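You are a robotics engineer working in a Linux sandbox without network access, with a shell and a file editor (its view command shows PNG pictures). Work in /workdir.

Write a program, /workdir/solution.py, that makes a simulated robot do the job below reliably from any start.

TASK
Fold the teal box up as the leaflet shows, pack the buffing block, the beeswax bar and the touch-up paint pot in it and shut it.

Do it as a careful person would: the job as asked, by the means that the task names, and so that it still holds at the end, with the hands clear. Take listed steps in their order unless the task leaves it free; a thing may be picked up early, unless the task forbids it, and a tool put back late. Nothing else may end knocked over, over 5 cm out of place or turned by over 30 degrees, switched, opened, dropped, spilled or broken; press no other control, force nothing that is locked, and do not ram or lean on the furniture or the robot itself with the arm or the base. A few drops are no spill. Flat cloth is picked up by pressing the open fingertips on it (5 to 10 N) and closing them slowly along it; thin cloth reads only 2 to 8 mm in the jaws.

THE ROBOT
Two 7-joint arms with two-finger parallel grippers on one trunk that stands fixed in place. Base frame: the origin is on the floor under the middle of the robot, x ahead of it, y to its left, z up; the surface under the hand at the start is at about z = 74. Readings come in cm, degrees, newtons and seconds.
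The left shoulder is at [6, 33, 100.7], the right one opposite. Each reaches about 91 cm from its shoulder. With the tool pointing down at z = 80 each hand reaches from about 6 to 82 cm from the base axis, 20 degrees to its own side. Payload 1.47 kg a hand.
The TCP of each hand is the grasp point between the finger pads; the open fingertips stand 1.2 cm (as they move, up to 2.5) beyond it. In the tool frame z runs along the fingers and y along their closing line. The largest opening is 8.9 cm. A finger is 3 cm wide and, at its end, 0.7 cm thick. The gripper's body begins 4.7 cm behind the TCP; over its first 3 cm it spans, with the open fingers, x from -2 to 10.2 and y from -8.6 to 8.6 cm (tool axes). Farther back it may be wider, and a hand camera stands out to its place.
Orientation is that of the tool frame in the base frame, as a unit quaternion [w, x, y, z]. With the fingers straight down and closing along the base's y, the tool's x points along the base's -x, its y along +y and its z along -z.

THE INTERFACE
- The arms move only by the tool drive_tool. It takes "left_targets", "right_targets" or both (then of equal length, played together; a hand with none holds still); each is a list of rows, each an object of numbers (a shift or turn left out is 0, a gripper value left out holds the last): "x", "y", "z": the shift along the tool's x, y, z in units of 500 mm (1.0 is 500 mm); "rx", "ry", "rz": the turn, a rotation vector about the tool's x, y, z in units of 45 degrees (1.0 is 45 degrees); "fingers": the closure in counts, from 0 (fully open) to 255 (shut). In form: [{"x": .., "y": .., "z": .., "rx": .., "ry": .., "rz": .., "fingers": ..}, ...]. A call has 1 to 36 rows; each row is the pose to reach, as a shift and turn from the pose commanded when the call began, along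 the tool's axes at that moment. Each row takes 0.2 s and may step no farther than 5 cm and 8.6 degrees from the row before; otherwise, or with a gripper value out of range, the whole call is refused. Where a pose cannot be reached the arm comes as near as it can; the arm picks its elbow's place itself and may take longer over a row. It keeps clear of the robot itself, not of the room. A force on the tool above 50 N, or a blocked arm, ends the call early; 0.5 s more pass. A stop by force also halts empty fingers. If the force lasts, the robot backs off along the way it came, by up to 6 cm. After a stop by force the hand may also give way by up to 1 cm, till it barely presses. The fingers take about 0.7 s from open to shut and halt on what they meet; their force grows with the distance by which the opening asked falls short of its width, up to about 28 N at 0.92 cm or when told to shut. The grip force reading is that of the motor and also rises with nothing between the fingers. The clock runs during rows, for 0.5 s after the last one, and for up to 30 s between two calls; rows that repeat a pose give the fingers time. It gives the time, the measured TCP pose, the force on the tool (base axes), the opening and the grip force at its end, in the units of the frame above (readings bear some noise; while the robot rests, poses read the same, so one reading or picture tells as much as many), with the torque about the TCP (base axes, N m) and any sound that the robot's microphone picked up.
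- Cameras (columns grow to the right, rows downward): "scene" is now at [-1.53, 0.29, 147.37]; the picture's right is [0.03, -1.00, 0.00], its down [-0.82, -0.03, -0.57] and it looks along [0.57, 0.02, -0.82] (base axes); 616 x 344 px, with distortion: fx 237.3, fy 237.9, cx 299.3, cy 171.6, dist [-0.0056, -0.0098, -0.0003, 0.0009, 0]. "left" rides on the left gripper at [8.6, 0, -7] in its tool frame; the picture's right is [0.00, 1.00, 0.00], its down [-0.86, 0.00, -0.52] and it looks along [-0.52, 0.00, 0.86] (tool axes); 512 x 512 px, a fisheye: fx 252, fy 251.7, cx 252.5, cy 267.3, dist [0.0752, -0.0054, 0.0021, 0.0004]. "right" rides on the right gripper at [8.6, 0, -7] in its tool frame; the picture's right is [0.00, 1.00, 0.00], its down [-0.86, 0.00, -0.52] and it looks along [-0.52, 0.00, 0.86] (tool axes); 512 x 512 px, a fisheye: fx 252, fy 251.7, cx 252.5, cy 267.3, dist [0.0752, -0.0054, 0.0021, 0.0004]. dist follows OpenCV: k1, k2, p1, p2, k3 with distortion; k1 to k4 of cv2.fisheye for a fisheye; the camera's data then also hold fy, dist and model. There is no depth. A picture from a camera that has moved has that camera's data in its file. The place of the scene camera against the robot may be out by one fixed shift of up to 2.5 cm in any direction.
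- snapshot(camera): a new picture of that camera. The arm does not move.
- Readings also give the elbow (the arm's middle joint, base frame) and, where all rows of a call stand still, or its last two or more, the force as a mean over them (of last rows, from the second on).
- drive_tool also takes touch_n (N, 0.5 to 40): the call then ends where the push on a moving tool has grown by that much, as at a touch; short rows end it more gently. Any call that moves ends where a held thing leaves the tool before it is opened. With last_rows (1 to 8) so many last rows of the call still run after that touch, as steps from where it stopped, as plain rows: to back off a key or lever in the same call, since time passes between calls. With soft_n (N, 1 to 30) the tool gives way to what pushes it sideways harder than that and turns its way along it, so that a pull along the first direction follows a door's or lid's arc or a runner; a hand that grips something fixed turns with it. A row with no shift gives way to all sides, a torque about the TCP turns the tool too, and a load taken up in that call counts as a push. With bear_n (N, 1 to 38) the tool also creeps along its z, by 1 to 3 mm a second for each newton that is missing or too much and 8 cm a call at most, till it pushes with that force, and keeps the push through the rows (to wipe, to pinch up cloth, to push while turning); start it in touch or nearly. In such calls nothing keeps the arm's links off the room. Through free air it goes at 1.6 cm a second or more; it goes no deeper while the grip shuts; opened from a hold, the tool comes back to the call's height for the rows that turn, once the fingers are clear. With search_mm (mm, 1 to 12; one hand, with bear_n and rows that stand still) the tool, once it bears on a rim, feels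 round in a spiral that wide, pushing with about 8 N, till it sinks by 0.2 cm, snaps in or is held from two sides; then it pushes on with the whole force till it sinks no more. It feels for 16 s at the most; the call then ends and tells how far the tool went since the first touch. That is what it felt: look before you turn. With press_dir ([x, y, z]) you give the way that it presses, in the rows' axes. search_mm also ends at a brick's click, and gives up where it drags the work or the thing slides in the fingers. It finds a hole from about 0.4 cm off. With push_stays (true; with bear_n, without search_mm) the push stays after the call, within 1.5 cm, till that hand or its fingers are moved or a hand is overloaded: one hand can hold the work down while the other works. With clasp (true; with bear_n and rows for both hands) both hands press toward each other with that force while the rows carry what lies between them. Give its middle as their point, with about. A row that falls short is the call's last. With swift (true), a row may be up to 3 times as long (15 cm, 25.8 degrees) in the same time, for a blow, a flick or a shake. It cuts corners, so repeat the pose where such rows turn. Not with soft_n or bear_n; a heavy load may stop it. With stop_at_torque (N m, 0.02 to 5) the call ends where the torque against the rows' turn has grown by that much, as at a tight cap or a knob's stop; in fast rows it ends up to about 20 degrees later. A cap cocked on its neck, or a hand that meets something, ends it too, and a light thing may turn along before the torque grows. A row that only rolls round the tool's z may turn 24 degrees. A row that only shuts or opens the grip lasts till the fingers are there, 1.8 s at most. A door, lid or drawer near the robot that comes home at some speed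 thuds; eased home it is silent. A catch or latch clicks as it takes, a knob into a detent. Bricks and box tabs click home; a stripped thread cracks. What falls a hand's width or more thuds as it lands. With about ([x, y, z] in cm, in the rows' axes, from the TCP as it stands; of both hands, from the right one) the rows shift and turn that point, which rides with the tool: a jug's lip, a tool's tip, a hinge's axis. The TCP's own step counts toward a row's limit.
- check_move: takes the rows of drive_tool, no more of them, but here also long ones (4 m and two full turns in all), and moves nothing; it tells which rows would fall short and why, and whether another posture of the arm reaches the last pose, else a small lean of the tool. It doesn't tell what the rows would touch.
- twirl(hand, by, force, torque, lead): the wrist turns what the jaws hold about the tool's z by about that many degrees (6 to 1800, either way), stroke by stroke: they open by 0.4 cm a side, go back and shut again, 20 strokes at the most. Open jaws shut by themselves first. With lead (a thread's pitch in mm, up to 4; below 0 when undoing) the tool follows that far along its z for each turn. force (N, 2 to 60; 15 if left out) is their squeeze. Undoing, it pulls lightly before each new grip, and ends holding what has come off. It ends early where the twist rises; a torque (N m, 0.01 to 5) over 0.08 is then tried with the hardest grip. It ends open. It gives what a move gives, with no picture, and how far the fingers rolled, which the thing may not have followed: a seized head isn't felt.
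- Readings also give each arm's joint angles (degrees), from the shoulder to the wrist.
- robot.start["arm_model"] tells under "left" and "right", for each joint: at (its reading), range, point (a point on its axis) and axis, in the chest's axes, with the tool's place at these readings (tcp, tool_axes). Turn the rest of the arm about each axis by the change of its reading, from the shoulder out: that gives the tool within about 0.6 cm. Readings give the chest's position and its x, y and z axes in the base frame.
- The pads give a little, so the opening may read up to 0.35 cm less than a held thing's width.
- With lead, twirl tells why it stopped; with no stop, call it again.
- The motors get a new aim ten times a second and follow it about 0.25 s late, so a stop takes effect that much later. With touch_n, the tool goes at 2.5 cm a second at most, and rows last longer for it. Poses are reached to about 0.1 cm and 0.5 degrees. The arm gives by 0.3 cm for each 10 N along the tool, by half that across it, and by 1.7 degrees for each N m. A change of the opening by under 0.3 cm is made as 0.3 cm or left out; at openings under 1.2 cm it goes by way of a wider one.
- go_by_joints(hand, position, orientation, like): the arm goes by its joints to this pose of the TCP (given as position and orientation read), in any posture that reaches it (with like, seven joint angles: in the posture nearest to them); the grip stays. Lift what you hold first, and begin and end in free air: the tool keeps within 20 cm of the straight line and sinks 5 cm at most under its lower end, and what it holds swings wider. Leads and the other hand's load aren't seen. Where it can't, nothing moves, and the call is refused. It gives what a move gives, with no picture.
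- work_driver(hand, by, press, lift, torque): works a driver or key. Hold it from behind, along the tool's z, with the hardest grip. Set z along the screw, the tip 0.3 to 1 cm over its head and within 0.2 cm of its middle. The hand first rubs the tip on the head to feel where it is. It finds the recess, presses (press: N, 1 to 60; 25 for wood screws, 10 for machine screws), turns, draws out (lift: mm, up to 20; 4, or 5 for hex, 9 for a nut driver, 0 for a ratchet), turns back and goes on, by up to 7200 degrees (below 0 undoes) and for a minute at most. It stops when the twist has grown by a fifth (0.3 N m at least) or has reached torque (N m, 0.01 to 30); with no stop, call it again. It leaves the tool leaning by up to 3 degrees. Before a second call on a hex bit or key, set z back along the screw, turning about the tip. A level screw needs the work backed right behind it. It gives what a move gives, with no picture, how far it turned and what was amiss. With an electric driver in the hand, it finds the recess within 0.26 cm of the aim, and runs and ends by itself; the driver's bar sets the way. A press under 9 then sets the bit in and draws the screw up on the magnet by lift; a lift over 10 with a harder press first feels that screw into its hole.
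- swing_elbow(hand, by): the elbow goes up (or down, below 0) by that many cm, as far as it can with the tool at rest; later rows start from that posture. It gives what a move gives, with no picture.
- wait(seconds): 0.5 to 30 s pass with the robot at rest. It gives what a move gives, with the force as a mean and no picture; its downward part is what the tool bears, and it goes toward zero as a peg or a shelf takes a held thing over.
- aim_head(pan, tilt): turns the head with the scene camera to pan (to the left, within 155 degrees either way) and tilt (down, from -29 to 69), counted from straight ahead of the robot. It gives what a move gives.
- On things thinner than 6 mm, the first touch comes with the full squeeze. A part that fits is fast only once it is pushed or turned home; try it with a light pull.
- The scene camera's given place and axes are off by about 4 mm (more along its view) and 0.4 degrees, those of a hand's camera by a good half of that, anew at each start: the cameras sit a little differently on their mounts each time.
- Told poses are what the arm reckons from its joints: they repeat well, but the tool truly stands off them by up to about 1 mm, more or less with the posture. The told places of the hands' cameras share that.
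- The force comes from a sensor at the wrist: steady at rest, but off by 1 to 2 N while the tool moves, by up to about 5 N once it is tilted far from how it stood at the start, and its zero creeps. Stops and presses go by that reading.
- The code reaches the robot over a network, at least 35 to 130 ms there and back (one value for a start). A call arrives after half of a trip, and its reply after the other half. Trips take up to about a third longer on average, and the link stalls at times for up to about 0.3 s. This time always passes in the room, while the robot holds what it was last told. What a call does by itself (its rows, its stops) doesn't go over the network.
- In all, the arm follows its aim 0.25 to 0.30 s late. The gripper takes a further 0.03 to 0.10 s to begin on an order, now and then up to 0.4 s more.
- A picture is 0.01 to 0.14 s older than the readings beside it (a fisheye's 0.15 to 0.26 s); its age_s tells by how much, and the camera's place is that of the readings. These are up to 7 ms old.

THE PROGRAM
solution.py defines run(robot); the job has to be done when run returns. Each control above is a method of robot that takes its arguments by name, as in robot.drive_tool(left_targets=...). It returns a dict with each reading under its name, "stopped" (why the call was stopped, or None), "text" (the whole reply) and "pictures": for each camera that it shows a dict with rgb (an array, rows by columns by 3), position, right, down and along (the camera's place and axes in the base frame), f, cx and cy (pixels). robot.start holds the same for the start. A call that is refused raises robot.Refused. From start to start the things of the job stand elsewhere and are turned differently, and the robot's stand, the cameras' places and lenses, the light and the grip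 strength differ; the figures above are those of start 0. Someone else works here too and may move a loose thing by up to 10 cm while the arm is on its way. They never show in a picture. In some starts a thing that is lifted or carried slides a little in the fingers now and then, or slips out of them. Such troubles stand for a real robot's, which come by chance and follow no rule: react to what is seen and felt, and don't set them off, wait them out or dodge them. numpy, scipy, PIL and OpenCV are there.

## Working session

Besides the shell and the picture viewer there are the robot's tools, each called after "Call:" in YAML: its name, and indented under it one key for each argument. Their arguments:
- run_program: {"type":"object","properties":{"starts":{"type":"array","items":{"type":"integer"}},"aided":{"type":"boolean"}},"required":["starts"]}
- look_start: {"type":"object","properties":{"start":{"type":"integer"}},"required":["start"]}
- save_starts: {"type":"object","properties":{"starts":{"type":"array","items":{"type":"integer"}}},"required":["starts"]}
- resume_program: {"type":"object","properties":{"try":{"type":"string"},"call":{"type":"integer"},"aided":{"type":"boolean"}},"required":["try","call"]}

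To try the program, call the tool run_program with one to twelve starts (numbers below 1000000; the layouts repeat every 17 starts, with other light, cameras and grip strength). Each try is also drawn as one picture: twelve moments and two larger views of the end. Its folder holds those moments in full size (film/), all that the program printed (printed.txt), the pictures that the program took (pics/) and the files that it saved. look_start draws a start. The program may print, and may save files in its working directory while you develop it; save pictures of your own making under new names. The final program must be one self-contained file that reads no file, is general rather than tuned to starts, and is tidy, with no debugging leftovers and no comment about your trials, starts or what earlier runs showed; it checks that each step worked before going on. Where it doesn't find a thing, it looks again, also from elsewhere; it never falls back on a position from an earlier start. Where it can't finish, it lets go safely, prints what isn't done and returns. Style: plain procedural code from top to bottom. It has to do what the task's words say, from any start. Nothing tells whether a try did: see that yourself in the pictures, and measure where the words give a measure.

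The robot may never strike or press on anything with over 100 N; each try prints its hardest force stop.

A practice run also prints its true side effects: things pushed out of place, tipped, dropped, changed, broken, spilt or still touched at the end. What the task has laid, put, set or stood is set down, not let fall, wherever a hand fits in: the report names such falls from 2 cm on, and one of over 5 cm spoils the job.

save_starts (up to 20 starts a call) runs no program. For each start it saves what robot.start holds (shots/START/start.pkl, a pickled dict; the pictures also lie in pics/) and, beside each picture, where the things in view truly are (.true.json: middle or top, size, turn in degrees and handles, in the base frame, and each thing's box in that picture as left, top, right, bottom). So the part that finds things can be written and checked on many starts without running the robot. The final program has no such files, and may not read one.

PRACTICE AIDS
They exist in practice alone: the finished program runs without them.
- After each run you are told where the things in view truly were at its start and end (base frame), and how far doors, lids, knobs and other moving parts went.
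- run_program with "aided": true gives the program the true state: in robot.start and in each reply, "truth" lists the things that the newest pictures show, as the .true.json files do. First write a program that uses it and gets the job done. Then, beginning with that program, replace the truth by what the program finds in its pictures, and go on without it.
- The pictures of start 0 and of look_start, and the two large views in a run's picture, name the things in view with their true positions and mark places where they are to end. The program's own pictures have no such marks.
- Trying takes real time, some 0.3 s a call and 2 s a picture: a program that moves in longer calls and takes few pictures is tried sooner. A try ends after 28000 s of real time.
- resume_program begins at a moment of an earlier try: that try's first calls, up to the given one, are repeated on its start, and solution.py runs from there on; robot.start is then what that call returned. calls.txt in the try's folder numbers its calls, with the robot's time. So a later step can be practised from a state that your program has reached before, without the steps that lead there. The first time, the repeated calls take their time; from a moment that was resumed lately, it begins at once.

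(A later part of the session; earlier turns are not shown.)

Call:
run_program:
  starts: [17,18,19,20]

```text
start 17: the program ran to its end; ended at 712 s after 334 calls; force stops 0; side effects: none; picture: runs/085_start17/film.png
truly, at the start (base frame, cm): teal box middle [48.9, 15.1, 74.1], turned -60.0 degrees; buffing block middle [52.1, -26.0, 75.9], turned 29.0 degrees; teal box inside top [49.1, 15.2, 74.3], turned -60.0 degrees; beeswax bar middle [47.6, -19.4, 75.9], turned 40.0 degrees; touch-up paint pot middle [43.1, -12.8, 76.1], turned 34.0 degrees; teal box left side middle [43.3, 24.6, 74.1], turned to 0.0 degrees (shut 90.0, open 0.0); teal box left front ear middle [34.7, 19.6, 74.1], turned to -0.0 degrees (shut 90.0, open 0.0); teal box front wall middle [40.4, 10.1, 74.1], turned to -0.0 degrees (shut 90.0, open 0.0); teal box wall top middle [38.1, 8.7, 74.1], turned to -0.0 degrees (shut 90.0, open 0.0); teal box inner wall middle [35.7, 7.4, 74.1], turned to 0.0 degrees (shut 90.0, open 0.0); teal box left back ear middle [51.8, 29.5, 74.1], turned to 0.0 degrees (shut 90.0, open 0.0); teal box back wall middle [57.4, 20.0, 74.1], turned to -0.0 degrees (shut 90.0, open 0.0); small goods board middle [47.6, -19.4, 74.4], turned 34.0 degrees; teal box right side middle [54.5, 5.5, 74.1], turned to 0.0 degrees (shut 90.0, open 0.0); teal box right front ear middle [45.9, 0.5, 74.1], turned to -0.0 degrees (shut 90.0, open 0.0); teal box right back ear middle [62.9, 10.5, 74.1], turned to 0.0 degrees (shut 90.0, open 0.0)
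truly, at the end (base frame, cm): teal box wall top middle [40.1, 8.8, 79.0], turned to 84.4 degrees (shut 90.0, open 0.0); teal box lid middle [40.2, 16.6, 78.8], turned to 94.0 degrees (shut 90.0, open 0.0); teal box inner wall middle [40.1, 9.2, 76.7], turned to 94.7 degrees (shut 90.0, open 0.0); teal box lid flap middle [40.1, 9.7, 76.6], turned to 85.7 degrees (shut 90.0, open 0.0); teal box front wall middle [40.1, 8.5, 76.6], turned to 89.4 degrees (shut 90.0, open 0.0); teal box right side middle [48.8, 15.9, 76.6], turned to 91.4 degrees (shut 90.0, open 0.0); teal box left side middle [31.6, 16.0, 76.6], turned to 91.4 degrees (shut 90.0, open 0.0); teal box back wall middle [40.2, 23.5, 76.6], turned to 87.5 degrees (shut 90.0, open 0.0); small goods board middle [47.6, -19.4, 74.4], turned 34.0 degrees
truly, parts that move: teal box left side turns from 90 (shut) to 0 (open) degrees: 0 at the start, -0.1 to 152.6 on the way, 91.4 at the end; teal box left front ear turns from 90 (shut) to 0 (open) degrees: -0 at the start, -52.1 to 169.6 on the way, 89.6 at the end; teal box front wall turns from 90 (shut) to 0 (open) degrees: -0 at the start, -0 to 90.5 on the way, 89.4 at the end; teal box wall top turns from 90 (shut) to 0 (open) degrees: -0 at the start, -0 to 99 on the way, 84.4 at the end; teal box inner wall turns from 90 (shut) to 0 (open) degrees: 0 at the start, -1.6 to 109.1 on the way, 94.7 at the end; teal box left back ear turns from 90 (shut) to 0 (open) degrees: 0 at the start, -52.1 to 172 on the way, 89.5 at the end; teal box back wall turns from 90 (shut) to 0 (open) degrees: -0 at the start, -0.2 to 90.5 on the way, 87.5 at the end; teal box right side turns from 90 (shut) to 0 (open) degrees: 0 at the start, -0.1 to 153.6 on the way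, 91.4 at the end
The box is folded, packed and shut.

start 18: the program ran to its end; ended at 745 s after 332 calls; force stops 0; side effects: none; picture: runs/085_start18/film.png
truly, at the start (base frame, cm): teal box middle [53.4, 17.2, 74.1], turned -27.0 degrees; buffing block middle [58.2, -13.3, 75.9], turned 140.0 degrees; teal box inside top [53.5, 17.3, 74.3], turned -27.0 degrees; beeswax bar middle [53.6, -19.9, 75.9], turned 151.0 degrees; touch-up paint pot middle [49.0, -26.4, 76.1], turned 145.0 degrees; small goods board middle [53.6, -19.9, 74.4], turned 145.0 degrees; teal box left front ear middle [39.0, 13.4, 74.1], turned to -0.0 degrees (shut 90.0, open 0.0); teal box wall top middle [47.6, 6.0, 74.1], turned to -0.0 degrees (shut 90.0, open 0.0); teal box inner wall middle [46.4, 3.6, 74.1], turned to 0.0 degrees (shut 90.0, open 0.0); teal box front wall middle [48.9, 8.5, 74.1], turned to -0.0 degrees (shut 90.0, open 0.0); teal box left side middle [43.6, 22.3, 74.1], turned to 0.0 degrees (shut 90.0, open 0.0); teal box right front ear middle [58.6, 3.2, 74.1], turned to -0.0 degrees (shut 90.0, open 0.0); teal box left back ear middle [48.1, 30.9, 74.1], turned to 0.0 degrees (shut 90.0, open 0.0); teal box right side middle [63.2, 12.1, 74.1], turned to 0.0 degrees (shut 90.0, open 0.0); teal box back wall middle [58.0, 25.9, 74.1], turned to -0.0 degrees (shut 90.0, open 0.0)
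truly, at the end (base frame, cm): teal box wall top middle [39.9, 8.5, 79.0], turned to 86.3 degrees (shut 90.0, open 0.0); teal box lid middle [39.9, 16.3, 78.8], turned to 94.0 degrees (shut 90.0, open 0.0); teal box inner wall middle [39.9, 8.9, 76.6], turned to 92.9 degrees (shut 90.0, open 0.0); teal box lid flap middle [39.9, 9.3, 76.6], turned to 85.7 degrees (shut 90.0, open 0.0); teal box front wall middle [39.9, 8.1, 76.6], turned to 89.4 degrees (shut 90.0, open 0.0); teal box left lid wing middle [31.8, 16.0, 76.9], turned to 93.9 degrees (shut 90.0, open 0.0); teal box right side middle [48.5, 15.6, 76.6], turned to 91.3 degrees (shut 90.0, open 0.0); teal box left side middle [31.3, 15.6, 76.6], turned to 90.0 degrees (shut 90.0, open 0.0); teal box back wall middle [39.9, 23.1, 76.6], turned to 87.5 degrees (shut 90.0, open 0.0); small goods board middle [53.6, -19.9, 74.4], turned 145.0 degrees
truly, parts that move: teal box left front ear turns from 90 (shut) to 0 (open) degrees: -0 at the start, -39.8 to 168.6 on the way, 89.6 at the end; teal box wall top turns from 90 (shut) to 0 (open) degrees: -0 at the start, -0 to 98.3 on the way, 86.3 at the end; teal box inner wall turns from 90 (shut) to 0 (open) degrees: 0 at the start, 0 to 109.2 on the way, 92.9 at the end; teal box front wall turns from 90 (shut) to 0 (open) degrees: -0 at the start, -0 to 90.6 on the way, 89.4 at the end; teal box left side turns from 90 (shut) to 0 (open) degrees: 0 at the start, -0.1 to 149.3 on the way, 90 at the end; teal box right front ear turns from 90 (shut) to 0 (open) degrees: -0 at the start, -59.4 to 171.7 on the way, 89.6 at the end; teal box left back ear turns from 90 (shut) to 0 (open) degrees: 0 at the start, -39.7 to 172 on the way, 89.4 at the end; teal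 box right side turns from 90 (shut) to 0 (open) degrees: 0 at the start, 0 to 154.8 on the way, 91.3 at the end
The box is folded, packed and shut.

start 19: the program ran to its end; ended at 801 s after 370 calls; force stops 0; side effects: none; picture: runs/085_start19/film.png
truly, at the start (base frame, cm): teal box middle [46.1, 13.7, 74.1], turned 19.0 degrees; buffing block middle [50.9, -14.7, 75.9], turned -95.0 degrees; teal box inside top [46.1, 13.8, 74.3], turned 19.0 degrees; beeswax bar middle [58.9, -14.8, 75.9], turned -84.0 degrees; touch-up paint pot middle [66.9, -14.8, 76.1], turned -90.0 degrees; teal box left side middle [35.6, 10.1, 74.1], turned to 0.0 degrees (shut 90.0, open 0.0); teal box front wall middle [49.3, 4.3, 74.1], turned to -0.0 degrees (shut 90.0, open 0.0); teal box back wall middle [43.0, 23.0, 74.1], turned to -0.0 degrees (shut 90.0, open 0.0); teal box wall top middle [50.2, 1.8, 74.1], turned to -0.0 degrees (shut 90.0, open 0.0); teal box right side middle [56.6, 17.2, 74.1], turned to 0.0 degrees (shut 90.0, open 0.0); teal box left front ear middle [38.9, 0.7, 74.1], turned to -0.0 degrees (shut 90.0, open 0.0); teal box left back ear middle [32.5, 19.4, 74.1], turned to 0.0 degrees (shut 90.0, open 0.0); teal box inner wall middle [51.0, -0.8, 74.1], turned to 0.0 degrees (shut 90.0, open 0.0); teal box right front ear middle [59.8, 7.7, 74.1], turned to -0.0 degrees (shut 90.0, open 0.0); teal box right back ear middle [53.5, 26.5, 74.1], turned to 0.0 degrees (shut 90.0, open 0.0); teal box lid middle [40.0, 31.8, 74.1], turned to 0.0 degrees (shut 90.0, open 0.0)
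truly, at the end (base frame, cm): teal box wall top middle [39.8, 8.5, 79.0], turned to 84.2 degrees (shut 90.0, open 0.0); teal box lid middle [39.9, 16.3, 78.9], turned to 93.2 degrees (shut 90.0, open 0.0); teal box lid flap middle [39.8, 9.3, 76.8], turned to 86.5 degrees (shut 90.0, open 0.0); teal box inner wall middle [39.8, 8.9, 76.7], turned to 94.9 degrees (shut 90.0, open 0.0); teal box front wall middle [39.8, 8.2, 76.6], turned to 89.4 degrees (shut 90.0, open 0.0); teal box left lid wing middle [31.8, 16.1, 77.0], turned to 93.4 degrees (shut 90.0, open 0.0); teal box right side middle [48.5, 15.6, 76.6], turned to 90.1 degrees (shut 90.0, open 0.0); teal box left side middle [31.2, 15.6, 76.6], turned to 89.4 degrees (shut 90.0, open 0.0); teal box back wall middle [39.9, 23.1, 76.6], turned to 87.5 degrees (shut 90.0, open 0.0); small goods board middle [58.9, -14.8, 74.4], turned -90.0 degrees
truly, parts that move: teal box left side turns from 90 (shut) to 0 (open) degrees: 0 at the start, -0.1 to 147.7 on the way, 89.4 at the end; teal box front wall turns from 90 (shut) to 0 (open) degrees: -0 at the start, -0.1 to 90.5 on the way, 89.4 at the end; teal box back wall turns from 90 (shut) to 0 (open) degrees: -0 at the start, -0.2 to 90.5 on the way, 87.5 at the end; teal box wall top turns from 90 (shut) to 0 (open) degrees: -0 at the start, -0 to 98.4 on the way, 84.2 at the end; teal box right side turns from 90 (shut) to 0 (open) degrees: 0 at the start, -0.1 to 150.9 on the way, 90.1 at the end; teal box left front ear turns from 90 (shut) to 0 (open) degrees: -0 at the start, -32.6 to 169.2 on the way, 89.6 at the end; teal box left back ear turns from 90 (shut) to 0 (open) degrees: 0 at the start, -32.6 to 172 on the way, 89.4 at the end; teal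 box inner wall turns from 90 (shut) to 0 (open) degrees: 0 at the start, -1.6 to 98.9 on the way, 94.9 at the end
The box is folded, packed and shut.

start 20: the program ran to its end; ended at 711 s after 335 calls; force stops 0; side effects: none; picture: runs/085_start20/film.png
truly, at the start (base frame, cm): teal box middle [53.0, 18.4, 74.1], turned -86.0 degrees; buffing block middle [67.5, -8.1, 75.9], turned 83.0 degrees; teal box inside top [53.1, 18.4, 74.3], turned -86.0 degrees; beeswax bar middle [59.6, -7.8, 75.9], turned 94.0 degrees; touch-up paint pot middle [51.6, -7.5, 76.1], turned 88.0 degrees; teal box left front ear middle [42.3, 28.8, 74.1], turned to -0.0 degrees (shut 90.0, open 0.0); teal box left side middle [52.2, 29.4, 74.1], turned to 0.0 degrees (shut 90.0, open 0.0); teal box front wall middle [43.2, 17.8, 74.1], turned to -0.0 degrees (shut 90.0, open 0.0); teal box wall top middle [40.4, 17.6, 74.1], turned to -0.0 degrees (shut 90.0, open 0.0); teal box inner wall middle [37.7, 17.4, 74.1], turned to 0.0 degrees (shut 90.0, open 0.0); teal box left back ear middle [62.0, 30.0, 74.1], turned to 0.0 degrees (shut 90.0, open 0.0); teal box back wall middle [62.8, 19.0, 74.1], turned to -0.0 degrees (shut 90.0, open 0.0); teal box right front ear middle [43.7, 6.7, 74.1], turned to -0.0 degrees (shut 90.0, open 0.0); teal box right side middle [53.7, 7.3, 74.1], turned to 0.0 degrees (shut 90.0, open 0.0); small goods board middle [59.6, -7.8, 74.4], turned 88.0 degrees; teal box right back ear middle [63.4, 8.0, 74.1], turned to 0.0 degrees (shut 90.0, open 0.0)
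truly, at the end (base frame, cm): teal box wall top middle [39.9, 12.4, 79.0], turned to 84.2 degrees (shut 90.0, open 0.0); teal box lid middle [39.9, 20.2, 78.9], turned to 92.8 degrees (shut 90.0, open 0.0); teal box lid flap middle [39.9, 13.2, 76.9], turned to 86.9 degrees (shut 90.0, open 0.0); teal box inner wall middle [39.9, 12.8, 76.7], turned to 94.9 degrees (shut 90.0, open 0.0); teal box front wall middle [39.9, 12.1, 76.6], turned to 89.4 degrees (shut 90.0, open 0.0); teal box left lid wing middle [31.9, 20.0, 77.1], turned to 93.7 degrees (shut 90.0, open 0.0); teal box right side middle [48.6, 19.4, 76.6], turned to 90.3 degrees (shut 90.0, open 0.0); teal box left side middle [31.3, 19.5, 76.6], turned to 91.4 degrees (shut 90.0, open 0.0); teal box back wall middle [40.0, 27.0, 76.6], turned to 87.4 degrees (shut 90.0, open 0.0); small goods board middle [59.6, -7.8, 74.4], turned 88.0 degrees
truly, parts that move: teal box left front ear turns from 90 (shut) to 0 (open) degrees: -0 at the start, -54.9 to 166.5 on the way, 89.6 at the end; teal box left side turns from 90 (shut) to 0 (open) degrees: 0 at the start, -0.1 to 153.4 on the way, 91.4 at the end; teal box front wall turns from 90 (shut) to 0 (open) degrees: -0 at the start, -0 to 90.5 on the way, 89.4 at the end; teal box wall top turns from 90 (shut) to 0 (open) degrees: -0 at the start, -0 to 98.8 on the way, 84.2 at the end; teal box inner wall turns from 90 (shut) to 0 (open) degrees: 0 at the start, 0 to 109.3 on the way, 94.9 at the end; teal box left back ear turns from 90 (shut) to 0 (open) degrees: 0 at the start, -54.9 to 172 on the way, 90.6 at the end; teal box back wall turns from 90 (shut) to 0 (open) degrees: -0 at the start, -0.3 to 90.6 on the way, 87.4 at the end; teal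 box right front ear turns from 90 (shut) to 0 (open) degrees: -0 at the start, -44.1 to 171 on the way, 89.6 at the end
The box is folded, packed and shut.
```

```bash
cd /workdir && ls runs | tail -5; ls runs/085_start17 runs/085_start17/film | head -40; cat runs/085_start*/printed.txt; python3 - <<'E'
from PIL import Image
ims=[Image.open(f'/workdir/runs/085_start{s}/film.png') for s in (17,18,19,20)]
w,h=ims[0].size
o=Image.new('RGB',(1280,800))
for k,im in enumerate(ims): o.paste(im.crop((0,600,w,h)).resize((640,400)) if 0 else im.crop((0,600,640,h)),((k%2)*640,(k//2)*400))
o.save('/workdir/pics/a.png')
E
```

```text
084_start14
085_start17
085_start18
085_start19
085_start20
runs/085_start17:
calls.txt
film
film.png
pics
printed.txt
solution.py

runs/085_start17/film:
00_0s.png
01_24s.png
02_57s.png
03_88s.png
04_143s.png
05_203s.png
06_239s.png
07_302s.png
08_377s.png
09_475s.png
10_594s.png
11_712s.png
The box is folded, packed and shut.
The box is folded, packed and shut.
The box is folded, packed and shut.
The box is folded, packed and shut.
```

View /workdir/pics/a.png

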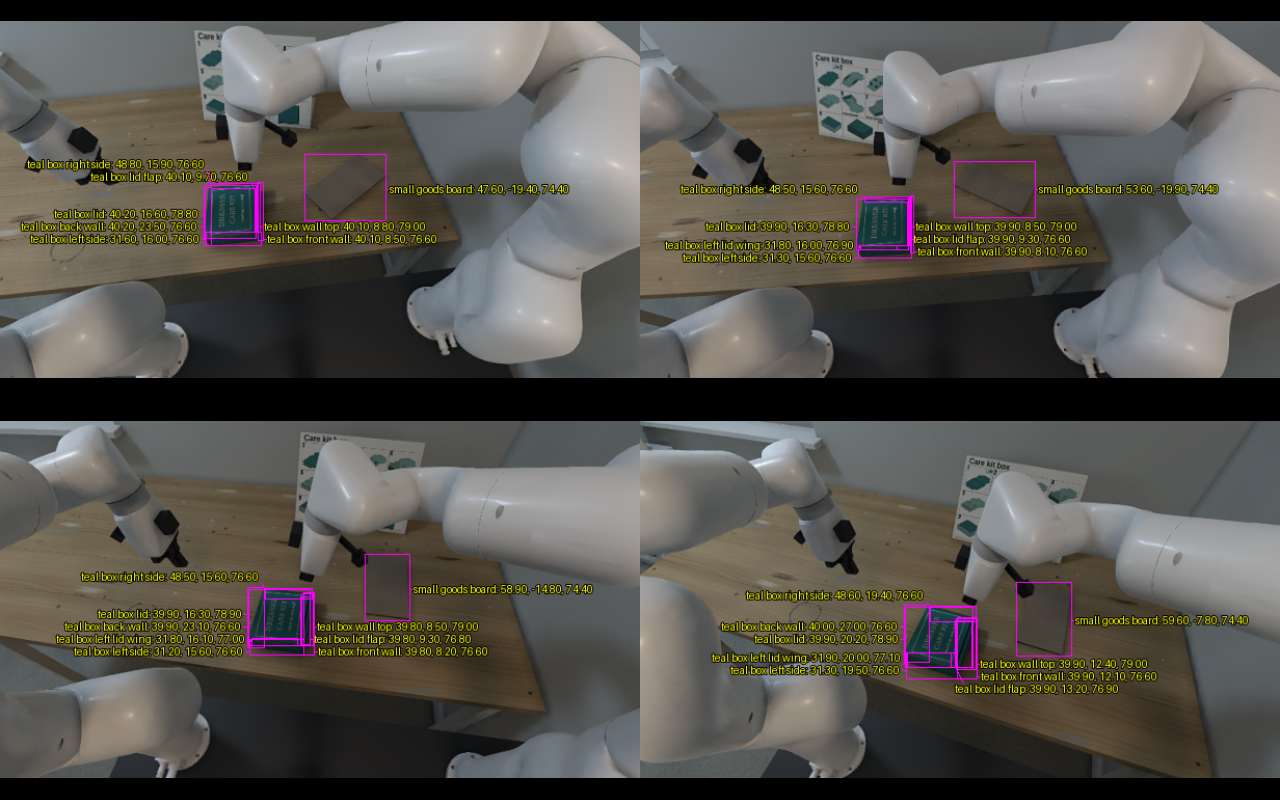

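```bash
cd /workdir && python3 dev/mk2.py 0: && nproc
```

```text
2
```

Call:
run_program:
  starts: [21,22,23,24,25,26,31,33]
  aided: true

```text
start 21: the program ran to its end; ended at 691 s after 318 calls; force stops 0; side effects: none; picture: runs/086_start21/film.png
truly, at the start (base frame, cm): teal box middle [40.1, 15.8, 74.1], turned -82.0 degrees; buffing block middle [58.3, -22.8, 75.9], turned 28.0 degrees; teal box inside top [40.3, 15.8, 74.3], turned -82.0 degrees; beeswax bar middle [53.9, -16.0, 75.9], turned 39.0 degrees; touch-up paint pot middle [49.6, -9.3, 76.1], turned 33.0 degrees; small goods board middle [53.9, -16.0, 74.4], turned 33.0 degrees; teal box back wall middle [49.9, 17.2, 74.1], turned to -0.0 degrees (shut 90.0, open 0.0); teal box right side middle [41.7, 4.8, 74.1], turned to 0.0 degrees (shut 90.0, open 0.0); teal box right back ear middle [51.4, 6.2, 74.1], turned to 0.0 degrees (shut 90.0, open 0.0); teal box front wall middle [30.4, 14.4, 74.1], turned to -0.0 degrees (shut 90.0, open 0.0); teal box right front ear middle [31.8, 3.4, 74.1], turned to -0.0 degrees (shut 90.0, open 0.0); teal box left side middle [38.6, 26.7, 74.1], turned to 0.0 degrees (shut 90.0, open 0.0); teal box lid middle [59.1, 18.5, 74.1], turned to 0.0 degrees (shut 90.0, open 0.0); teal box left back ear middle [48.3, 28.1, 74.1], turned to 0.0 degrees (shut 90.0, open 0.0); teal box right lid wing middle [60.8, 8.6, 74.1], turned to 0.0 degrees (shut 90.0, open 0.0); teal box wall top middle [27.7, 14.0, 74.1], turned to -0.0 degrees (shut 90.0, open 0.0)
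truly, at the end (base frame, cm): teal box wall top middle [40.2, 10.6, 79.0], turned to 85.3 degrees (shut 90.0, open 0.0); teal box lid middle [40.3, 18.5, 78.9], turned to 92.9 degrees (shut 90.0, open 0.0); teal box lid flap middle [40.2, 11.5, 76.9], turned to 86.8 degrees (shut 90.0, open 0.0); teal box inner wall middle [40.2, 11.0, 76.6], turned to 93.9 degrees (shut 90.0, open 0.0); teal box front wall middle [40.2, 10.3, 76.6], turned to 89.4 degrees (shut 90.0, open 0.0); teal box right side middle [48.9, 17.6, 76.6], turned to 91.4 degrees (shut 90.0, open 0.0); teal box left side middle [31.7, 17.9, 76.6], turned to 91.4 degrees (shut 90.0, open 0.0); teal box back wall middle [40.4, 25.3, 76.6], turned to 87.4 degrees (shut 90.0, open 0.0); small goods board middle [53.9, -16.0, 74.4], turned 33.0 degrees
truly, parts that move: teal box back wall turns from 90 (shut) to 0 (open) degrees: -0 at the start, -0.1 to 90.6 on the way, 87.4 at the end; teal box right side turns from 90 (shut) to 0 (open) degrees: 0 at the start, 0 to 152.5 on the way, 91.4 at the end; teal box right back ear turns from 90 (shut) to 0 (open) degrees: 0 at the start, -51.6 to 172 on the way, 89.5 at the end; teal box front wall turns from 90 (shut) to 0 (open) degrees: -0 at the start, -0 to 90.6 on the way, 89.4 at the end; teal box right front ear turns from 90 (shut) to 0 (open) degrees: -0 at the start, -51.7 to 169.7 on the way, 89.6 at the end; teal box left side turns from 90 (shut) to 0 (open) degrees: 0 at the start, 0 to 152.9 on the way, 91.4 at the end; teal box lid turns from 90 (shut) to 0 (open) degrees: 0 at the start, -20.9 to 92.9 on the way, 92.9 at the end; teal box left back ear turns from 90 (shut) to 0 (open) degrees: 0 at the start, -52.9 to 172 on the way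, 89.5 at the end

start 22: the program ran to its end; ended at 697 s after 319 calls; force stops 0; side effects: none; picture: runs/086_start22/film.png
truly, at the start (base frame, cm): teal box middle [51.9, 8.9, 74.1], turned -82.0 degrees; buffing block middle [55.2, -26.8, 75.9], turned -26.0 degrees; teal box inside top [52.0, 8.9, 74.3], turned -82.0 degrees; beeswax bar middle [58.0, -19.3, 75.9], turned -15.0 degrees; touch-up paint pot middle [60.8, -11.8, 76.1], turned -21.0 degrees; small goods board middle [58.0, -19.3, 74.4], turned -21.0 degrees; teal box left front ear middle [40.4, 18.4, 74.1], turned to -0.0 degrees (shut 90.0, open 0.0); teal box left side middle [50.3, 19.8, 74.1], turned to 0.0 degrees (shut 90.0, open 0.0); teal box front wall middle [42.1, 7.5, 74.1], turned to -0.0 degrees (shut 90.0, open 0.0); teal box wall top middle [39.4, 7.1, 74.1], turned to -0.0 degrees (shut 90.0, open 0.0); teal box right front ear middle [43.5, -3.5, 74.1], turned to -0.0 degrees (shut 90.0, open 0.0); teal box inner wall middle [36.7, 6.7, 74.1], turned to 0.0 degrees (shut 90.0, open 0.0); teal box right side middle [53.4, -2.1, 74.1], turned to 0.0 degrees (shut 90.0, open 0.0); teal box left back ear middle [60.0, 21.1, 74.1], turned to 0.0 degrees (shut 90.0, open 0.0); teal box back wall middle [61.6, 10.2, 74.1], turned to -0.0 degrees (shut 90.0, open 0.0); teal box right back ear middle [63.1, -0.7, 74.1], turned to 0.0 degrees (shut 90.0, open 0.0)
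truly, at the end (base frame, cm): teal box wall top middle [40.4, 8.7, 79.0], turned to 84.5 degrees (shut 90.0, open 0.0); teal box lid middle [40.5, 16.5, 78.9], turned to 93.2 degrees (shut 90.0, open 0.0); teal box lid flap middle [40.4, 9.6, 76.8], turned to 86.5 degrees (shut 90.0, open 0.0); teal box inner wall middle [40.4, 9.1, 76.7], turned to 94.6 degrees (shut 90.0, open 0.0); teal box front wall middle [40.4, 8.4, 76.6], turned to 89.4 degrees (shut 90.0, open 0.0); teal box left lid wing middle [32.4, 16.4, 77.1], turned to 92.9 degrees (shut 90.0, open 0.0); teal box right side middle [49.1, 15.7, 76.6], turned to 91.4 degrees (shut 90.0, open 0.0); teal box left side middle [31.8, 16.0, 76.6], turned to 89.3 degrees (shut 90.0, open 0.0); teal box back wall middle [40.6, 23.4, 76.6], turned to 87.4 degrees (shut 90.0, open 0.0); small goods board middle [58.0, -19.3, 74.4], turned -21.0 degrees
truly, parts that move: teal box left front ear turns from 90 (shut) to 0 (open) degrees: -0 at the start, -27.9 to 168.5 on the way, 89.6 at the end; teal box left side turns from 90 (shut) to 0 (open) degrees: 0 at the start, 0 to 146.7 on the way, 89.3 at the end; teal box front wall turns from 90 (shut) to 0 (open) degrees: -0 at the start, -0 to 90.5 on the way, 89.4 at the end; teal box wall top turns from 90 (shut) to 0 (open) degrees: -0 at the start, -0 to 98.6 on the way, 84.5 at the end; teal box right front ear turns from 90 (shut) to 0 (open) degrees: -0 at the start, -52.8 to 170 on the way, 89.6 at the end; teal box inner wall turns from 90 (shut) to 0 (open) degrees: 0 at the start, -0.3 to 109 on the way, 94.6 at the end; teal box right side turns from 90 (shut) to 0 (open) degrees: 0 at the start, 0 to 152.8 on the way, 91.4 at the end; teal box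 left back ear turns from 90 (shut) to 0 (open) degrees: 0 at the start, -27.9 to 172 on the way, 89.5 at the end

start 23: the program ran to its end; ended at 715 s after 327 calls; force stops 0; side effects: none; picture: runs/086_start23/film.png
truly, at the start (base frame, cm): teal box middle [46.0, 11.5, 74.1], turned -83.0 degrees; buffing block middle [47.4, -20.7, 75.9], turned 70.0 degrees; teal box inside top [46.1, 11.6, 74.3], turned -83.0 degrees; beeswax bar middle [39.6, -18.7, 75.9], turned 81.0 degrees; touch-up paint pot middle [31.9, -16.7, 76.1], turned 75.0 degrees; teal box right side middle [47.3, 0.6, 74.1], turned to 0.0 degrees (shut 90.0, open 0.0); small goods board middle [39.6, -18.7, 74.4], turned 75.0 degrees; teal box front wall middle [36.2, 10.3, 74.1], turned to -0.0 degrees (shut 90.0, open 0.0); teal box back wall middle [55.7, 12.8, 74.1], turned to -0.0 degrees (shut 90.0, open 0.0); teal box right front ear middle [37.4, -0.7, 74.1], turned to -0.0 degrees (shut 90.0, open 0.0); teal box wall top middle [33.5, 10.0, 74.1], turned to -0.0 degrees (shut 90.0, open 0.0); teal box right back ear middle [57.0, 1.8, 74.1], turned to 0.0 degrees (shut 90.0, open 0.0); teal box left side middle [44.6, 22.5, 74.1], turned to 0.0 degrees (shut 90.0, open 0.0); teal box inner wall middle [30.8, 9.6, 74.1], turned to 0.0 degrees (shut 90.0, open 0.0); teal box left front ear middle [34.7, 21.3, 74.1], turned to -0.0 degrees (shut 90.0, open 0.0); teal box left back ear middle [54.3, 23.7, 74.1], turned to 0.0 degrees (shut 90.0, open 0.0)
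truly, at the end (base frame, cm): teal box wall top middle [40.0, 8.6, 79.0], turned to 84.2 degrees (shut 90.0, open 0.0); teal box lid middle [40.0, 16.4, 78.9], turned to 93.1 degrees (shut 90.0, open 0.0); teal box lid flap middle [40.0, 9.5, 76.9], turned to 86.6 degrees (shut 90.0, open 0.0); teal box inner wall middle [40.0, 9.0, 76.7], turned to 94.9 degrees (shut 90.0, open 0.0); teal box front wall middle [40.0, 8.3, 76.6], turned to 89.4 degrees (shut 90.0, open 0.0); teal box left lid wing middle [31.9, 16.2, 77.1], turned to 93.7 degrees (shut 90.0, open 0.0); teal box right side middle [48.6, 15.7, 76.6], turned to 91.3 degrees (shut 90.0, open 0.0); teal box left side middle [31.4, 15.8, 76.6], turned to 90.2 degrees (shut 90.0, open 0.0); teal box back wall middle [40.0, 23.3, 76.6], turned to 87.4 degrees (shut 90.0, open 0.0); small goods board middle [39.6, -18.7, 74.4], turned 75.0 degrees
truly, parts that move: teal box right side turns from 90 (shut) to 0 (open) degrees: 0 at the start, 0 to 152.8 on the way, 91.3 at the end; teal box front wall turns from 90 (shut) to 0 (open) degrees: -0 at the start, -0 to 90.6 on the way, 89.4 at the end; teal box back wall turns from 90 (shut) to 0 (open) degrees: -0 at the start, -0.2 to 90.6 on the way, 87.4 at the end; teal box right front ear turns from 90 (shut) to 0 (open) degrees: -0 at the start, -52.8 to 170 on the way, 89.6 at the end; teal box wall top turns from 90 (shut) to 0 (open) degrees: -0 at the start, -0 to 98.5 on the way, 84.2 at the end; teal box right back ear turns from 90 (shut) to 0 (open) degrees: 0 at the start, -52.8 to 172 on the way, 89.5 at the end; teal box left side turns from 90 (shut) to 0 (open) degrees: 0 at the start, 0 to 150.4 on the way, 90.2 at the end; teal box inner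 wall turns from 90 (shut) to 0 (open) degrees: 0 at the start, -1.3 to 109 on the way, 94.9 at the end

start 24: the program ran to its end; ended at 795 s after 352 calls; force stops 1, the hardest at 50 N; side effects: none; picture: runs/086_start24/film.png
truly, at the start (base frame, cm): teal box middle [46.7, 4.6, 74.1], turned 87.0 degrees; buffing block middle [31.2, -17.7, 75.9], turned -140.0 degrees; teal box inside top [46.5, 4.6, 74.3], turned 87.0 degrees; beeswax bar middle [36.8, -23.4, 75.9], turned -129.0 degrees; touch-up paint pot middle [42.4, -29.1, 76.1], turned -135.0 degrees; teal box right side middle [47.3, 15.7, 74.1], turned to 0.0 degrees (shut 90.0, open 0.0); teal box right back ear middle [37.6, 16.2, 74.1], turned to 0.0 degrees (shut 90.0, open 0.0); teal box back wall middle [36.8, 5.2, 74.1], turned to -0.0 degrees (shut 90.0, open 0.0); teal box right front ear middle [57.3, 15.0, 74.1], turned to -0.0 degrees (shut 90.0, open 0.0); teal box front wall middle [56.5, 4.0, 74.1], turned to -0.0 degrees (shut 90.0, open 0.0); teal box right lid wing middle [27.9, 15.8, 74.1], turned to 0.0 degrees (shut 90.0, open 0.0); teal box wall top middle [59.2, 3.9, 74.1], turned to -0.0 degrees (shut 90.0, open 0.0); teal box lid middle [27.6, 5.7, 74.1], turned to -0.0 degrees (shut 90.0, open 0.0); teal box left side middle [46.0, -6.4, 74.1], turned to 0.0 degrees (shut 90.0, open 0.0); teal box inner wall middle [61.9, 3.7, 74.1], turned to 0.0 degrees (shut 90.0, open 0.0); teal box left back ear middle [36.2, -5.8, 74.1], turned to 0.0 degrees (shut 90.0, open 0.0)
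truly, at the end (base frame, cm): teal box middle [39.6, 15.5, 74.1], turned 0.0 degrees; teal box wall top middle [39.7, 8.4, 79.0], turned to 85.0 degrees (shut 90.0, open 0.0); teal box lid middle [39.6, 16.2, 78.9], turned to 93.3 degrees (shut 90.0, open 0.0); teal box lid flap middle [39.7, 9.2, 76.8], turned to 86.4 degrees (shut 90.0, open 0.0); teal box inner wall middle [39.7, 8.8, 76.6], turned to 94.1 degrees (shut 90.0, open 0.0); teal box front wall middle [39.7, 8.0, 76.6], turned to 89.4 degrees (shut 90.0, open 0.0); teal box left side middle [31.1, 15.4, 76.6], turned to 91.4 degrees (shut 90.0, open 0.0); teal box right side middle [48.2, 15.5, 76.6], turned to 91.4 degrees (shut 90.0, open 0.0); teal box back wall middle [39.6, 23.0, 76.6], turned to 87.5 degrees (shut 90.0, open 0.0); small goods board middle [36.8, -23.4, 74.4], turned -135.0 degrees
truly, parts that move: teal box right side turns from 90 (shut) to 0 (open) degrees: 0 at the start, -0.1 to 157 on the way, 91.4 at the end; teal box right back ear turns from 90 (shut) to 0 (open) degrees: 0 at the start, -66.4 to 172 on the way, 89.5 at the end; teal box back wall turns from 90 (shut) to 0 (open) degrees: -0 at the start, -0.2 to 90.6 on the way, 87.5 at the end; teal box right front ear turns from 90 (shut) to 0 (open) degrees: -0 at the start, -66.5 to 170.3 on the way, 89.6 at the end; teal box front wall turns from 90 (shut) to 0 (open) degrees: -0 at the start, -0 to 90.5 on the way, 89.4 at the end; teal box right lid wing turns from 90 (shut) to 0 (open) degrees: 0 at the start, 0 to 172 on the way, 102.5 at the end; teal box wall top turns from 90 (shut) to 0 (open) degrees: -0 at the start, -0 to 98.4 on the way, 85 at the end; teal box lid turns from 90 (shut) to 0 (open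) degrees: -0 at the start, -20.1 to 93.3 on the way, 93.3 at the end

start 25: the program ran to its end; ended at 722 s after 326 calls; force stops 0; side effects: none; picture: runs/086_start25/film.png
truly, at the start (base frame, cm): teal box middle [49.1, 13.9, 74.1], turned 24.0 degrees; buffing block middle [29.2, -27.9, 75.9], turned -76.0 degrees; teal box inside top [49.1, 14.1, 74.3], turned 24.0 degrees; beeswax bar middle [36.7, -25.3, 75.9], turned -65.0 degrees; touch-up paint pot middle [44.3, -22.6, 76.1], turned -71.0 degrees; small goods board middle [36.7, -25.3, 74.4], turned -71.0 degrees; teal box back wall middle [45.2, 22.9, 74.1], turned to -0.0 degrees (shut 90.0, open 0.0); teal box left side middle [39.0, 9.5, 74.1], turned to 0.0 degrees (shut 90.0, open 0.0); teal box left back ear middle [35.1, 18.4, 74.1], turned to 0.0 degrees (shut 90.0, open 0.0); teal box lid middle [41.5, 31.4, 74.1], turned to 0.0 degrees (shut 90.0, open 0.0); teal box front wall middle [53.1, 4.9, 74.1], turned to -0.0 degrees (shut 90.0, open 0.0); teal box left lid wing middle [32.2, 27.7, 74.1], turned to 0.0 degrees (shut 90.0, open 0.0); teal box left front ear middle [43.0, 0.3, 74.1], turned to -0.0 degrees (shut 90.0, open 0.0); teal box right side middle [59.3, 18.4, 74.1], turned to 0.0 degrees (shut 90.0, open 0.0); teal box right back ear middle [55.3, 27.3, 74.1], turned to 0.0 degrees (shut 90.0, open 0.0); teal box wall top middle [54.2, 2.4, 74.1], turned to -0.0 degrees (shut 90.0, open 0.0)
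truly, at the end (base frame, cm): teal box middle [39.8, 15.6, 74.1], turned 0.0 degrees; teal box wall top middle [39.9, 8.5, 79.0], turned to 85.0 degrees (shut 90.0, open 0.0); teal box lid middle [39.8, 16.3, 78.8], turned to 93.7 degrees (shut 90.0, open 0.0); teal box lid flap middle [39.9, 9.3, 76.7], turned to 86.0 degrees (shut 90.0, open 0.0); teal box inner wall middle [39.9, 8.9, 76.6], turned to 94.1 degrees (shut 90.0, open 0.0); teal box front wall middle [39.9, 8.2, 76.6], turned to 89.4 degrees (shut 90.0, open 0.0); teal box right side middle [48.4, 15.7, 76.6], turned to 91.0 degrees (shut 90.0, open 0.0); teal box left side middle [31.2, 15.5, 76.6], turned to 90.6 degrees (shut 90.0, open 0.0); teal box back wall middle [39.7, 23.1, 76.6], turned to 87.5 degrees (shut 90.0, open 0.0); small goods board middle [36.7, -25.3, 74.4], turned -71.0 degrees
truly, parts that move: teal box back wall turns from 90 (shut) to 0 (open) degrees: -0 at the start, -0.2 to 90.5 on the way, 87.5 at the end; teal box left side turns from 90 (shut) to 0 (open) degrees: 0 at the start, 0 to 151.1 on the way, 90.6 at the end; teal box left back ear turns from 90 (shut) to 0 (open) degrees: 0 at the start, -46.5 to 172 on the way, 89.5 at the end; teal box lid turns from 90 (shut) to 0 (open) degrees: 0 at the start, -21 to 93.7 on the way, 93.7 at the end; teal box front wall turns from 90 (shut) to 0 (open) degrees: -0 at the start, -0 to 90.6 on the way, 89.4 at the end; teal box left lid wing turns from 90 (shut) to 0 (open) degrees: 0 at the start, 0 to 172 on the way, 93.6 at the end; teal box left front ear turns from 90 (shut) to 0 (open) degrees: -0 at the start, -46.6 to 170.3 on the way, 89.6 at the end; teal box right side turns from 90 (shut) to 0 (open) degrees: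 0 at the start, 0 to 151.7 on the way, 91 at the end

start 26: the program ran to its end; ended at 678 s after 311 calls; force stops 0; side effects: none; picture: runs/086_start26/film.png
truly, at the start (base frame, cm): teal box middle [41.6, 20.5, 74.1], turned -10.0 degrees; buffing block middle [34.7, -23.8, 75.9], turned -35.0 degrees; teal box inside top [41.6, 20.7, 74.3], turned -10.0 degrees; beeswax bar middle [38.7, -16.9, 75.9], turned -24.0 degrees; touch-up paint pot middle [42.6, -9.9, 76.1], turned -30.0 degrees; small goods board middle [38.7, -16.9, 74.4], turned -30.0 degrees; teal box front wall middle [39.9, 10.9, 74.1], turned to -0.0 degrees (shut 90.0, open 0.0); teal box wall top middle [39.4, 8.2, 74.1], turned to -0.0 degrees (shut 90.0, open 0.0); teal box right side middle [52.5, 18.6, 74.1], turned to 0.0 degrees (shut 90.0, open 0.0); teal box right front ear middle [50.7, 8.8, 74.1], turned to -0.0 degrees (shut 90.0, open 0.0); teal box inner wall middle [38.9, 5.5, 74.1], turned to 0.0 degrees (shut 90.0, open 0.0); teal box back wall middle [43.3, 30.2, 74.1], turned to -0.0 degrees (shut 90.0, open 0.0); teal box left side middle [30.7, 22.5, 74.1], turned to 0.0 degrees (shut 90.0, open 0.0); teal box left front ear middle [29.0, 12.6, 74.1], turned to -0.0 degrees (shut 90.0, open 0.0); teal box right back ear middle [54.2, 28.2, 74.1], turned to 0.0 degrees (shut 90.0, open 0.0); teal box left back ear middle [32.4, 32.1, 74.1], turned to 0.0 degrees (shut 90.0, open 0.0)
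truly, at the end (base frame, cm): teal box wall top middle [39.7, 9.5, 79.0], turned to 83.9 degrees (shut 90.0, open 0.0); teal box lid middle [39.7, 17.3, 78.8], turned to 93.6 degrees (shut 90.0, open 0.0); teal box lid flap middle [39.7, 10.3, 76.7], turned to 86.1 degrees (shut 90.0, open 0.0); teal box inner wall middle [39.7, 9.9, 76.7], turned to 95.2 degrees (shut 90.0, open 0.0); teal box front wall middle [39.7, 9.2, 76.6], turned to 89.4 degrees (shut 90.0, open 0.0); teal box left side middle [31.1, 16.5, 76.6], turned to 91.3 degrees (shut 90.0, open 0.0); teal box right side middle [48.3, 16.7, 76.6], turned to 91.1 degrees (shut 90.0, open 0.0); teal box back wall middle [39.6, 24.1, 76.6], turned to 87.5 degrees (shut 90.0, open 0.0); small goods board middle [38.7, -16.9, 74.4], turned -30.0 degrees
truly, parts that move: teal box front wall turns from 90 (shut) to 0 (open) degrees: -0 at the start, -0 to 90.5 on the way, 89.4 at the end; teal box wall top turns from 90 (shut) to 0 (open) degrees: -0 at the start, -0 to 98.8 on the way, 83.9 at the end; teal box right side turns from 90 (shut) to 0 (open) degrees: 0 at the start, 0 to 151.7 on the way, 91.1 at the end; teal box right front ear turns from 90 (shut) to 0 (open) degrees: -0 at the start, -48.9 to 170 on the way, 89.6 at the end; teal box inner wall turns from 90 (shut) to 0 (open) degrees: 0 at the start, 0 to 99.5 on the way, 95.2 at the end; teal box back wall turns from 90 (shut) to 0 (open) degrees: -0 at the start, -0.2 to 90.5 on the way, 87.5 at the end; teal box left side turns from 90 (shut) to 0 (open) degrees: 0 at the start, -0.1 to 152.3 on the way, 91.3 at the end; teal box left front ear turns from 90 (shut) to 0 (open) degrees: -0 at the start, -50.8 to 167.7 on the way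, 89.6 at the end

start 31: the program ran to its end; ended at 798 s after 362 calls; force stops 0; side effects: none; picture: runs/086_start31/film.png
truly, at the start (base frame, cm): teal box middle [62.3, 22.2, 74.1], turned -28.0 degrees; buffing block middle [42.4, -21.8, 75.9], turned -15.0 degrees; teal box inside top [62.4, 22.3, 74.3], turned -28.0 degrees; beeswax bar middle [43.8, -13.9, 75.9], turned -4.0 degrees; touch-up paint pot middle [45.1, -6.0, 76.1], turned -10.0 degrees; small goods board middle [43.8, -13.9, 74.4], turned -10.0 degrees; teal box left front ear middle [47.9, 18.5, 74.1], turned to -0.0 degrees (shut 90.0, open 0.0); teal box left side middle [52.6, 27.3, 74.1], turned to 0.0 degrees (shut 90.0, open 0.0); teal box wall top middle [56.5, 11.1, 74.1], turned to -0.0 degrees (shut 90.0, open 0.0); teal box inner wall middle [55.2, 8.7, 74.1], turned to 0.0 degrees (shut 90.0, open 0.0); teal box front wall middle [57.7, 13.5, 74.1], turned to -0.0 degrees (shut 90.0, open 0.0); teal box left back ear middle [57.2, 36.0, 74.1], turned to 0.0 degrees (shut 90.0, open 0.0); teal box right front ear middle [67.4, 8.1, 74.1], turned to -0.0 degrees (shut 90.0, open 0.0); teal box back wall middle [66.9, 30.8, 74.1], turned to -0.0 degrees (shut 90.0, open 0.0); teal box right side middle [72.1, 17.0, 74.1], turned to 0.0 degrees (shut 90.0, open 0.0)
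truly, at the end (base frame, cm): teal box wall top middle [40.5, 14.0, 79.0], turned to 83.7 degrees (shut 90.0, open 0.0); teal box lid middle [40.5, 21.8, 78.9], turned to 93.0 degrees (shut 90.0, open 0.0); teal box lid flap middle [40.5, 14.8, 76.9], turned to 86.6 degrees (shut 90.0, open 0.0); teal box inner wall middle [40.5, 14.4, 76.7], turned to 95.4 degrees (shut 90.0, open 0.0); teal box front wall middle [40.5, 13.7, 76.6], turned to 89.4 degrees (shut 90.0, open 0.0); teal box left side middle [31.9, 21.1, 76.6], turned to 91.4 degrees (shut 90.0, open 0.0); teal box right side middle [49.2, 21.1, 76.6], turned to 89.3 degrees (shut 90.0, open 0.0); teal box back wall middle [40.5, 28.6, 76.6], turned to 87.4 degrees (shut 90.0, open 0.0); small goods board middle [43.8, -13.9, 74.4], turned -10.0 degrees
truly, parts that move: teal box left front ear turns from 90 (shut) to 0 (open) degrees: -0 at the start, -50.8 to 167.7 on the way, 89.6 at the end; teal box left side turns from 90 (shut) to 0 (open) degrees: 0 at the start, -0.1 to 152.3 on the way, 91.4 at the end; teal box wall top turns from 90 (shut) to 0 (open) degrees: -0 at the start, -1 to 98.3 on the way, 83.7 at the end; teal box inner wall turns from 90 (shut) to 0 (open) degrees: 0 at the start, -1.6 to 99.4 on the way, 95.4 at the end; teal box front wall turns from 90 (shut) to 0 (open) degrees: -0 at the start, -0 to 90.5 on the way, 89.4 at the end; teal box left back ear turns from 90 (shut) to 0 (open) degrees: 0 at the start, -50.8 to 172 on the way, 89.8 at the end; teal box right front ear turns from 90 (shut) to 0 (open) degrees: -0 at the start, -27.9 to 170.6 on the way, 89.6 at the end; teal box back wall turns from 90 (shut) to 0 (open) degrees: -0 at the start, -0.2 to 90.6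 on the way, 87.4 at the end

start 33: the program ran to its end; ended at 733 s after 343 calls; force stops 1, the hardest at 50 N; side effects: none; picture: runs/086_start33/film.png
truly, at the start (base frame, cm): teal box middle [52.5, 18.8, 74.1], turned -101.0 degrees; buffing block middle [67.0, -27.2, 75.9], turned 18.0 degrees; teal box inside top [52.7, 18.7, 74.3], turned -101.0 degrees; beeswax bar middle [63.9, -19.8, 75.9], turned 29.0 degrees; touch-up paint pot middle [60.8, -12.4, 76.1], turned 23.0 degrees; teal box front wall middle [42.9, 20.6, 74.1], turned to -0.0 degrees (shut 90.0, open 0.0); teal box wall top middle [40.2, 21.2, 74.1], turned to -0.0 degrees (shut 90.0, open 0.0); teal box inner wall middle [37.6, 21.7, 74.1], turned to 0.0 degrees (shut 90.0, open 0.0); teal box left front ear middle [44.8, 31.5, 74.1], turned to -0.0 degrees (shut 90.0, open 0.0); teal box left side middle [54.7, 29.6, 74.1], turned to 0.0 degrees (shut 90.0, open 0.0); teal box right front ear middle [40.6, 9.8, 74.1], turned to -0.0 degrees (shut 90.0, open 0.0); teal box right side middle [50.4, 7.9, 74.1], turned to 0.0 degrees (shut 90.0, open 0.0); teal box back wall middle [62.2, 16.9, 74.1], turned to -0.0 degrees (shut 90.0, open 0.0); teal box left back ear middle [64.2, 27.7, 74.1], turned to 0.0 degrees (shut 90.0, open 0.0); teal box right back ear middle [60.0, 6.1, 74.1], turned to 0.0 degrees (shut 90.0, open 0.0); teal box lid middle [71.3, 15.1, 74.1], turned to 0.0 degrees (shut 90.0, open 0.0)
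truly, at the end (base frame, cm): teal box wall top middle [40.2, 8.4, 79.0], turned to 84.5 degrees (shut 90.0, open 0.0); teal box lid middle [40.4, 16.2, 78.8], turned to 93.5 degrees (shut 90.0, open 0.0); teal box lid flap middle [40.2, 9.2, 76.8], turned to 86.2 degrees (shut 90.0, open 0.0); teal box inner wall middle [40.2, 8.7, 76.7], turned to 94.6 degrees (shut 90.0, open 0.0); teal box front wall middle [40.2, 8.0, 76.6], turned to 89.4 degrees (shut 90.0, open 0.0); teal box right side middle [48.9, 15.3, 76.6], turned to 91.4 degrees (shut 90.0, open 0.0); teal box left side middle [31.7, 15.6, 76.6], turned to 90.9 degrees (shut 90.0, open 0.0); teal box back wall middle [40.5, 23.0, 76.6], turned to 87.5 degrees (shut 90.0, open 0.0); small goods board middle [63.9, -19.8, 74.4], turned 23.0 degrees
truly, parts that move: teal box front wall turns from 90 (shut) to 0 (open) degrees: -0 at the start, -0 to 90.5 on the way, 89.4 at the end; teal box wall top turns from 90 (shut) to 0 (open) degrees: -0 at the start, -0 to 98.2 on the way, 84.5 at the end; teal box inner wall turns from 90 (shut) to 0 (open) degrees: 0 at the start, -0.1 to 109 on the way, 94.6 at the end; teal box left front ear turns from 90 (shut) to 0 (open) degrees: -0 at the start, -48.2 to 169.3 on the way, 89.6 at the end; teal box left side turns from 90 (shut) to 0 (open) degrees: 0 at the start, -0.1 to 151.5 on the way, 90.9 at the end; teal box right front ear turns from 90 (shut) to 0 (open) degrees: -0 at the start, -62.7 to 171.2 on the way, 89.6 at the end; teal box right side turns from 90 (shut) to 0 (open) degrees: 0 at the start, -0.1 to 155.8 on the way, 91.4 at the end; teal box back wall turns from 90 (shut) to 0 (open) degrees: -0 at the start, -0.2 to 90.6 on the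 way, 87.5 at the end
```

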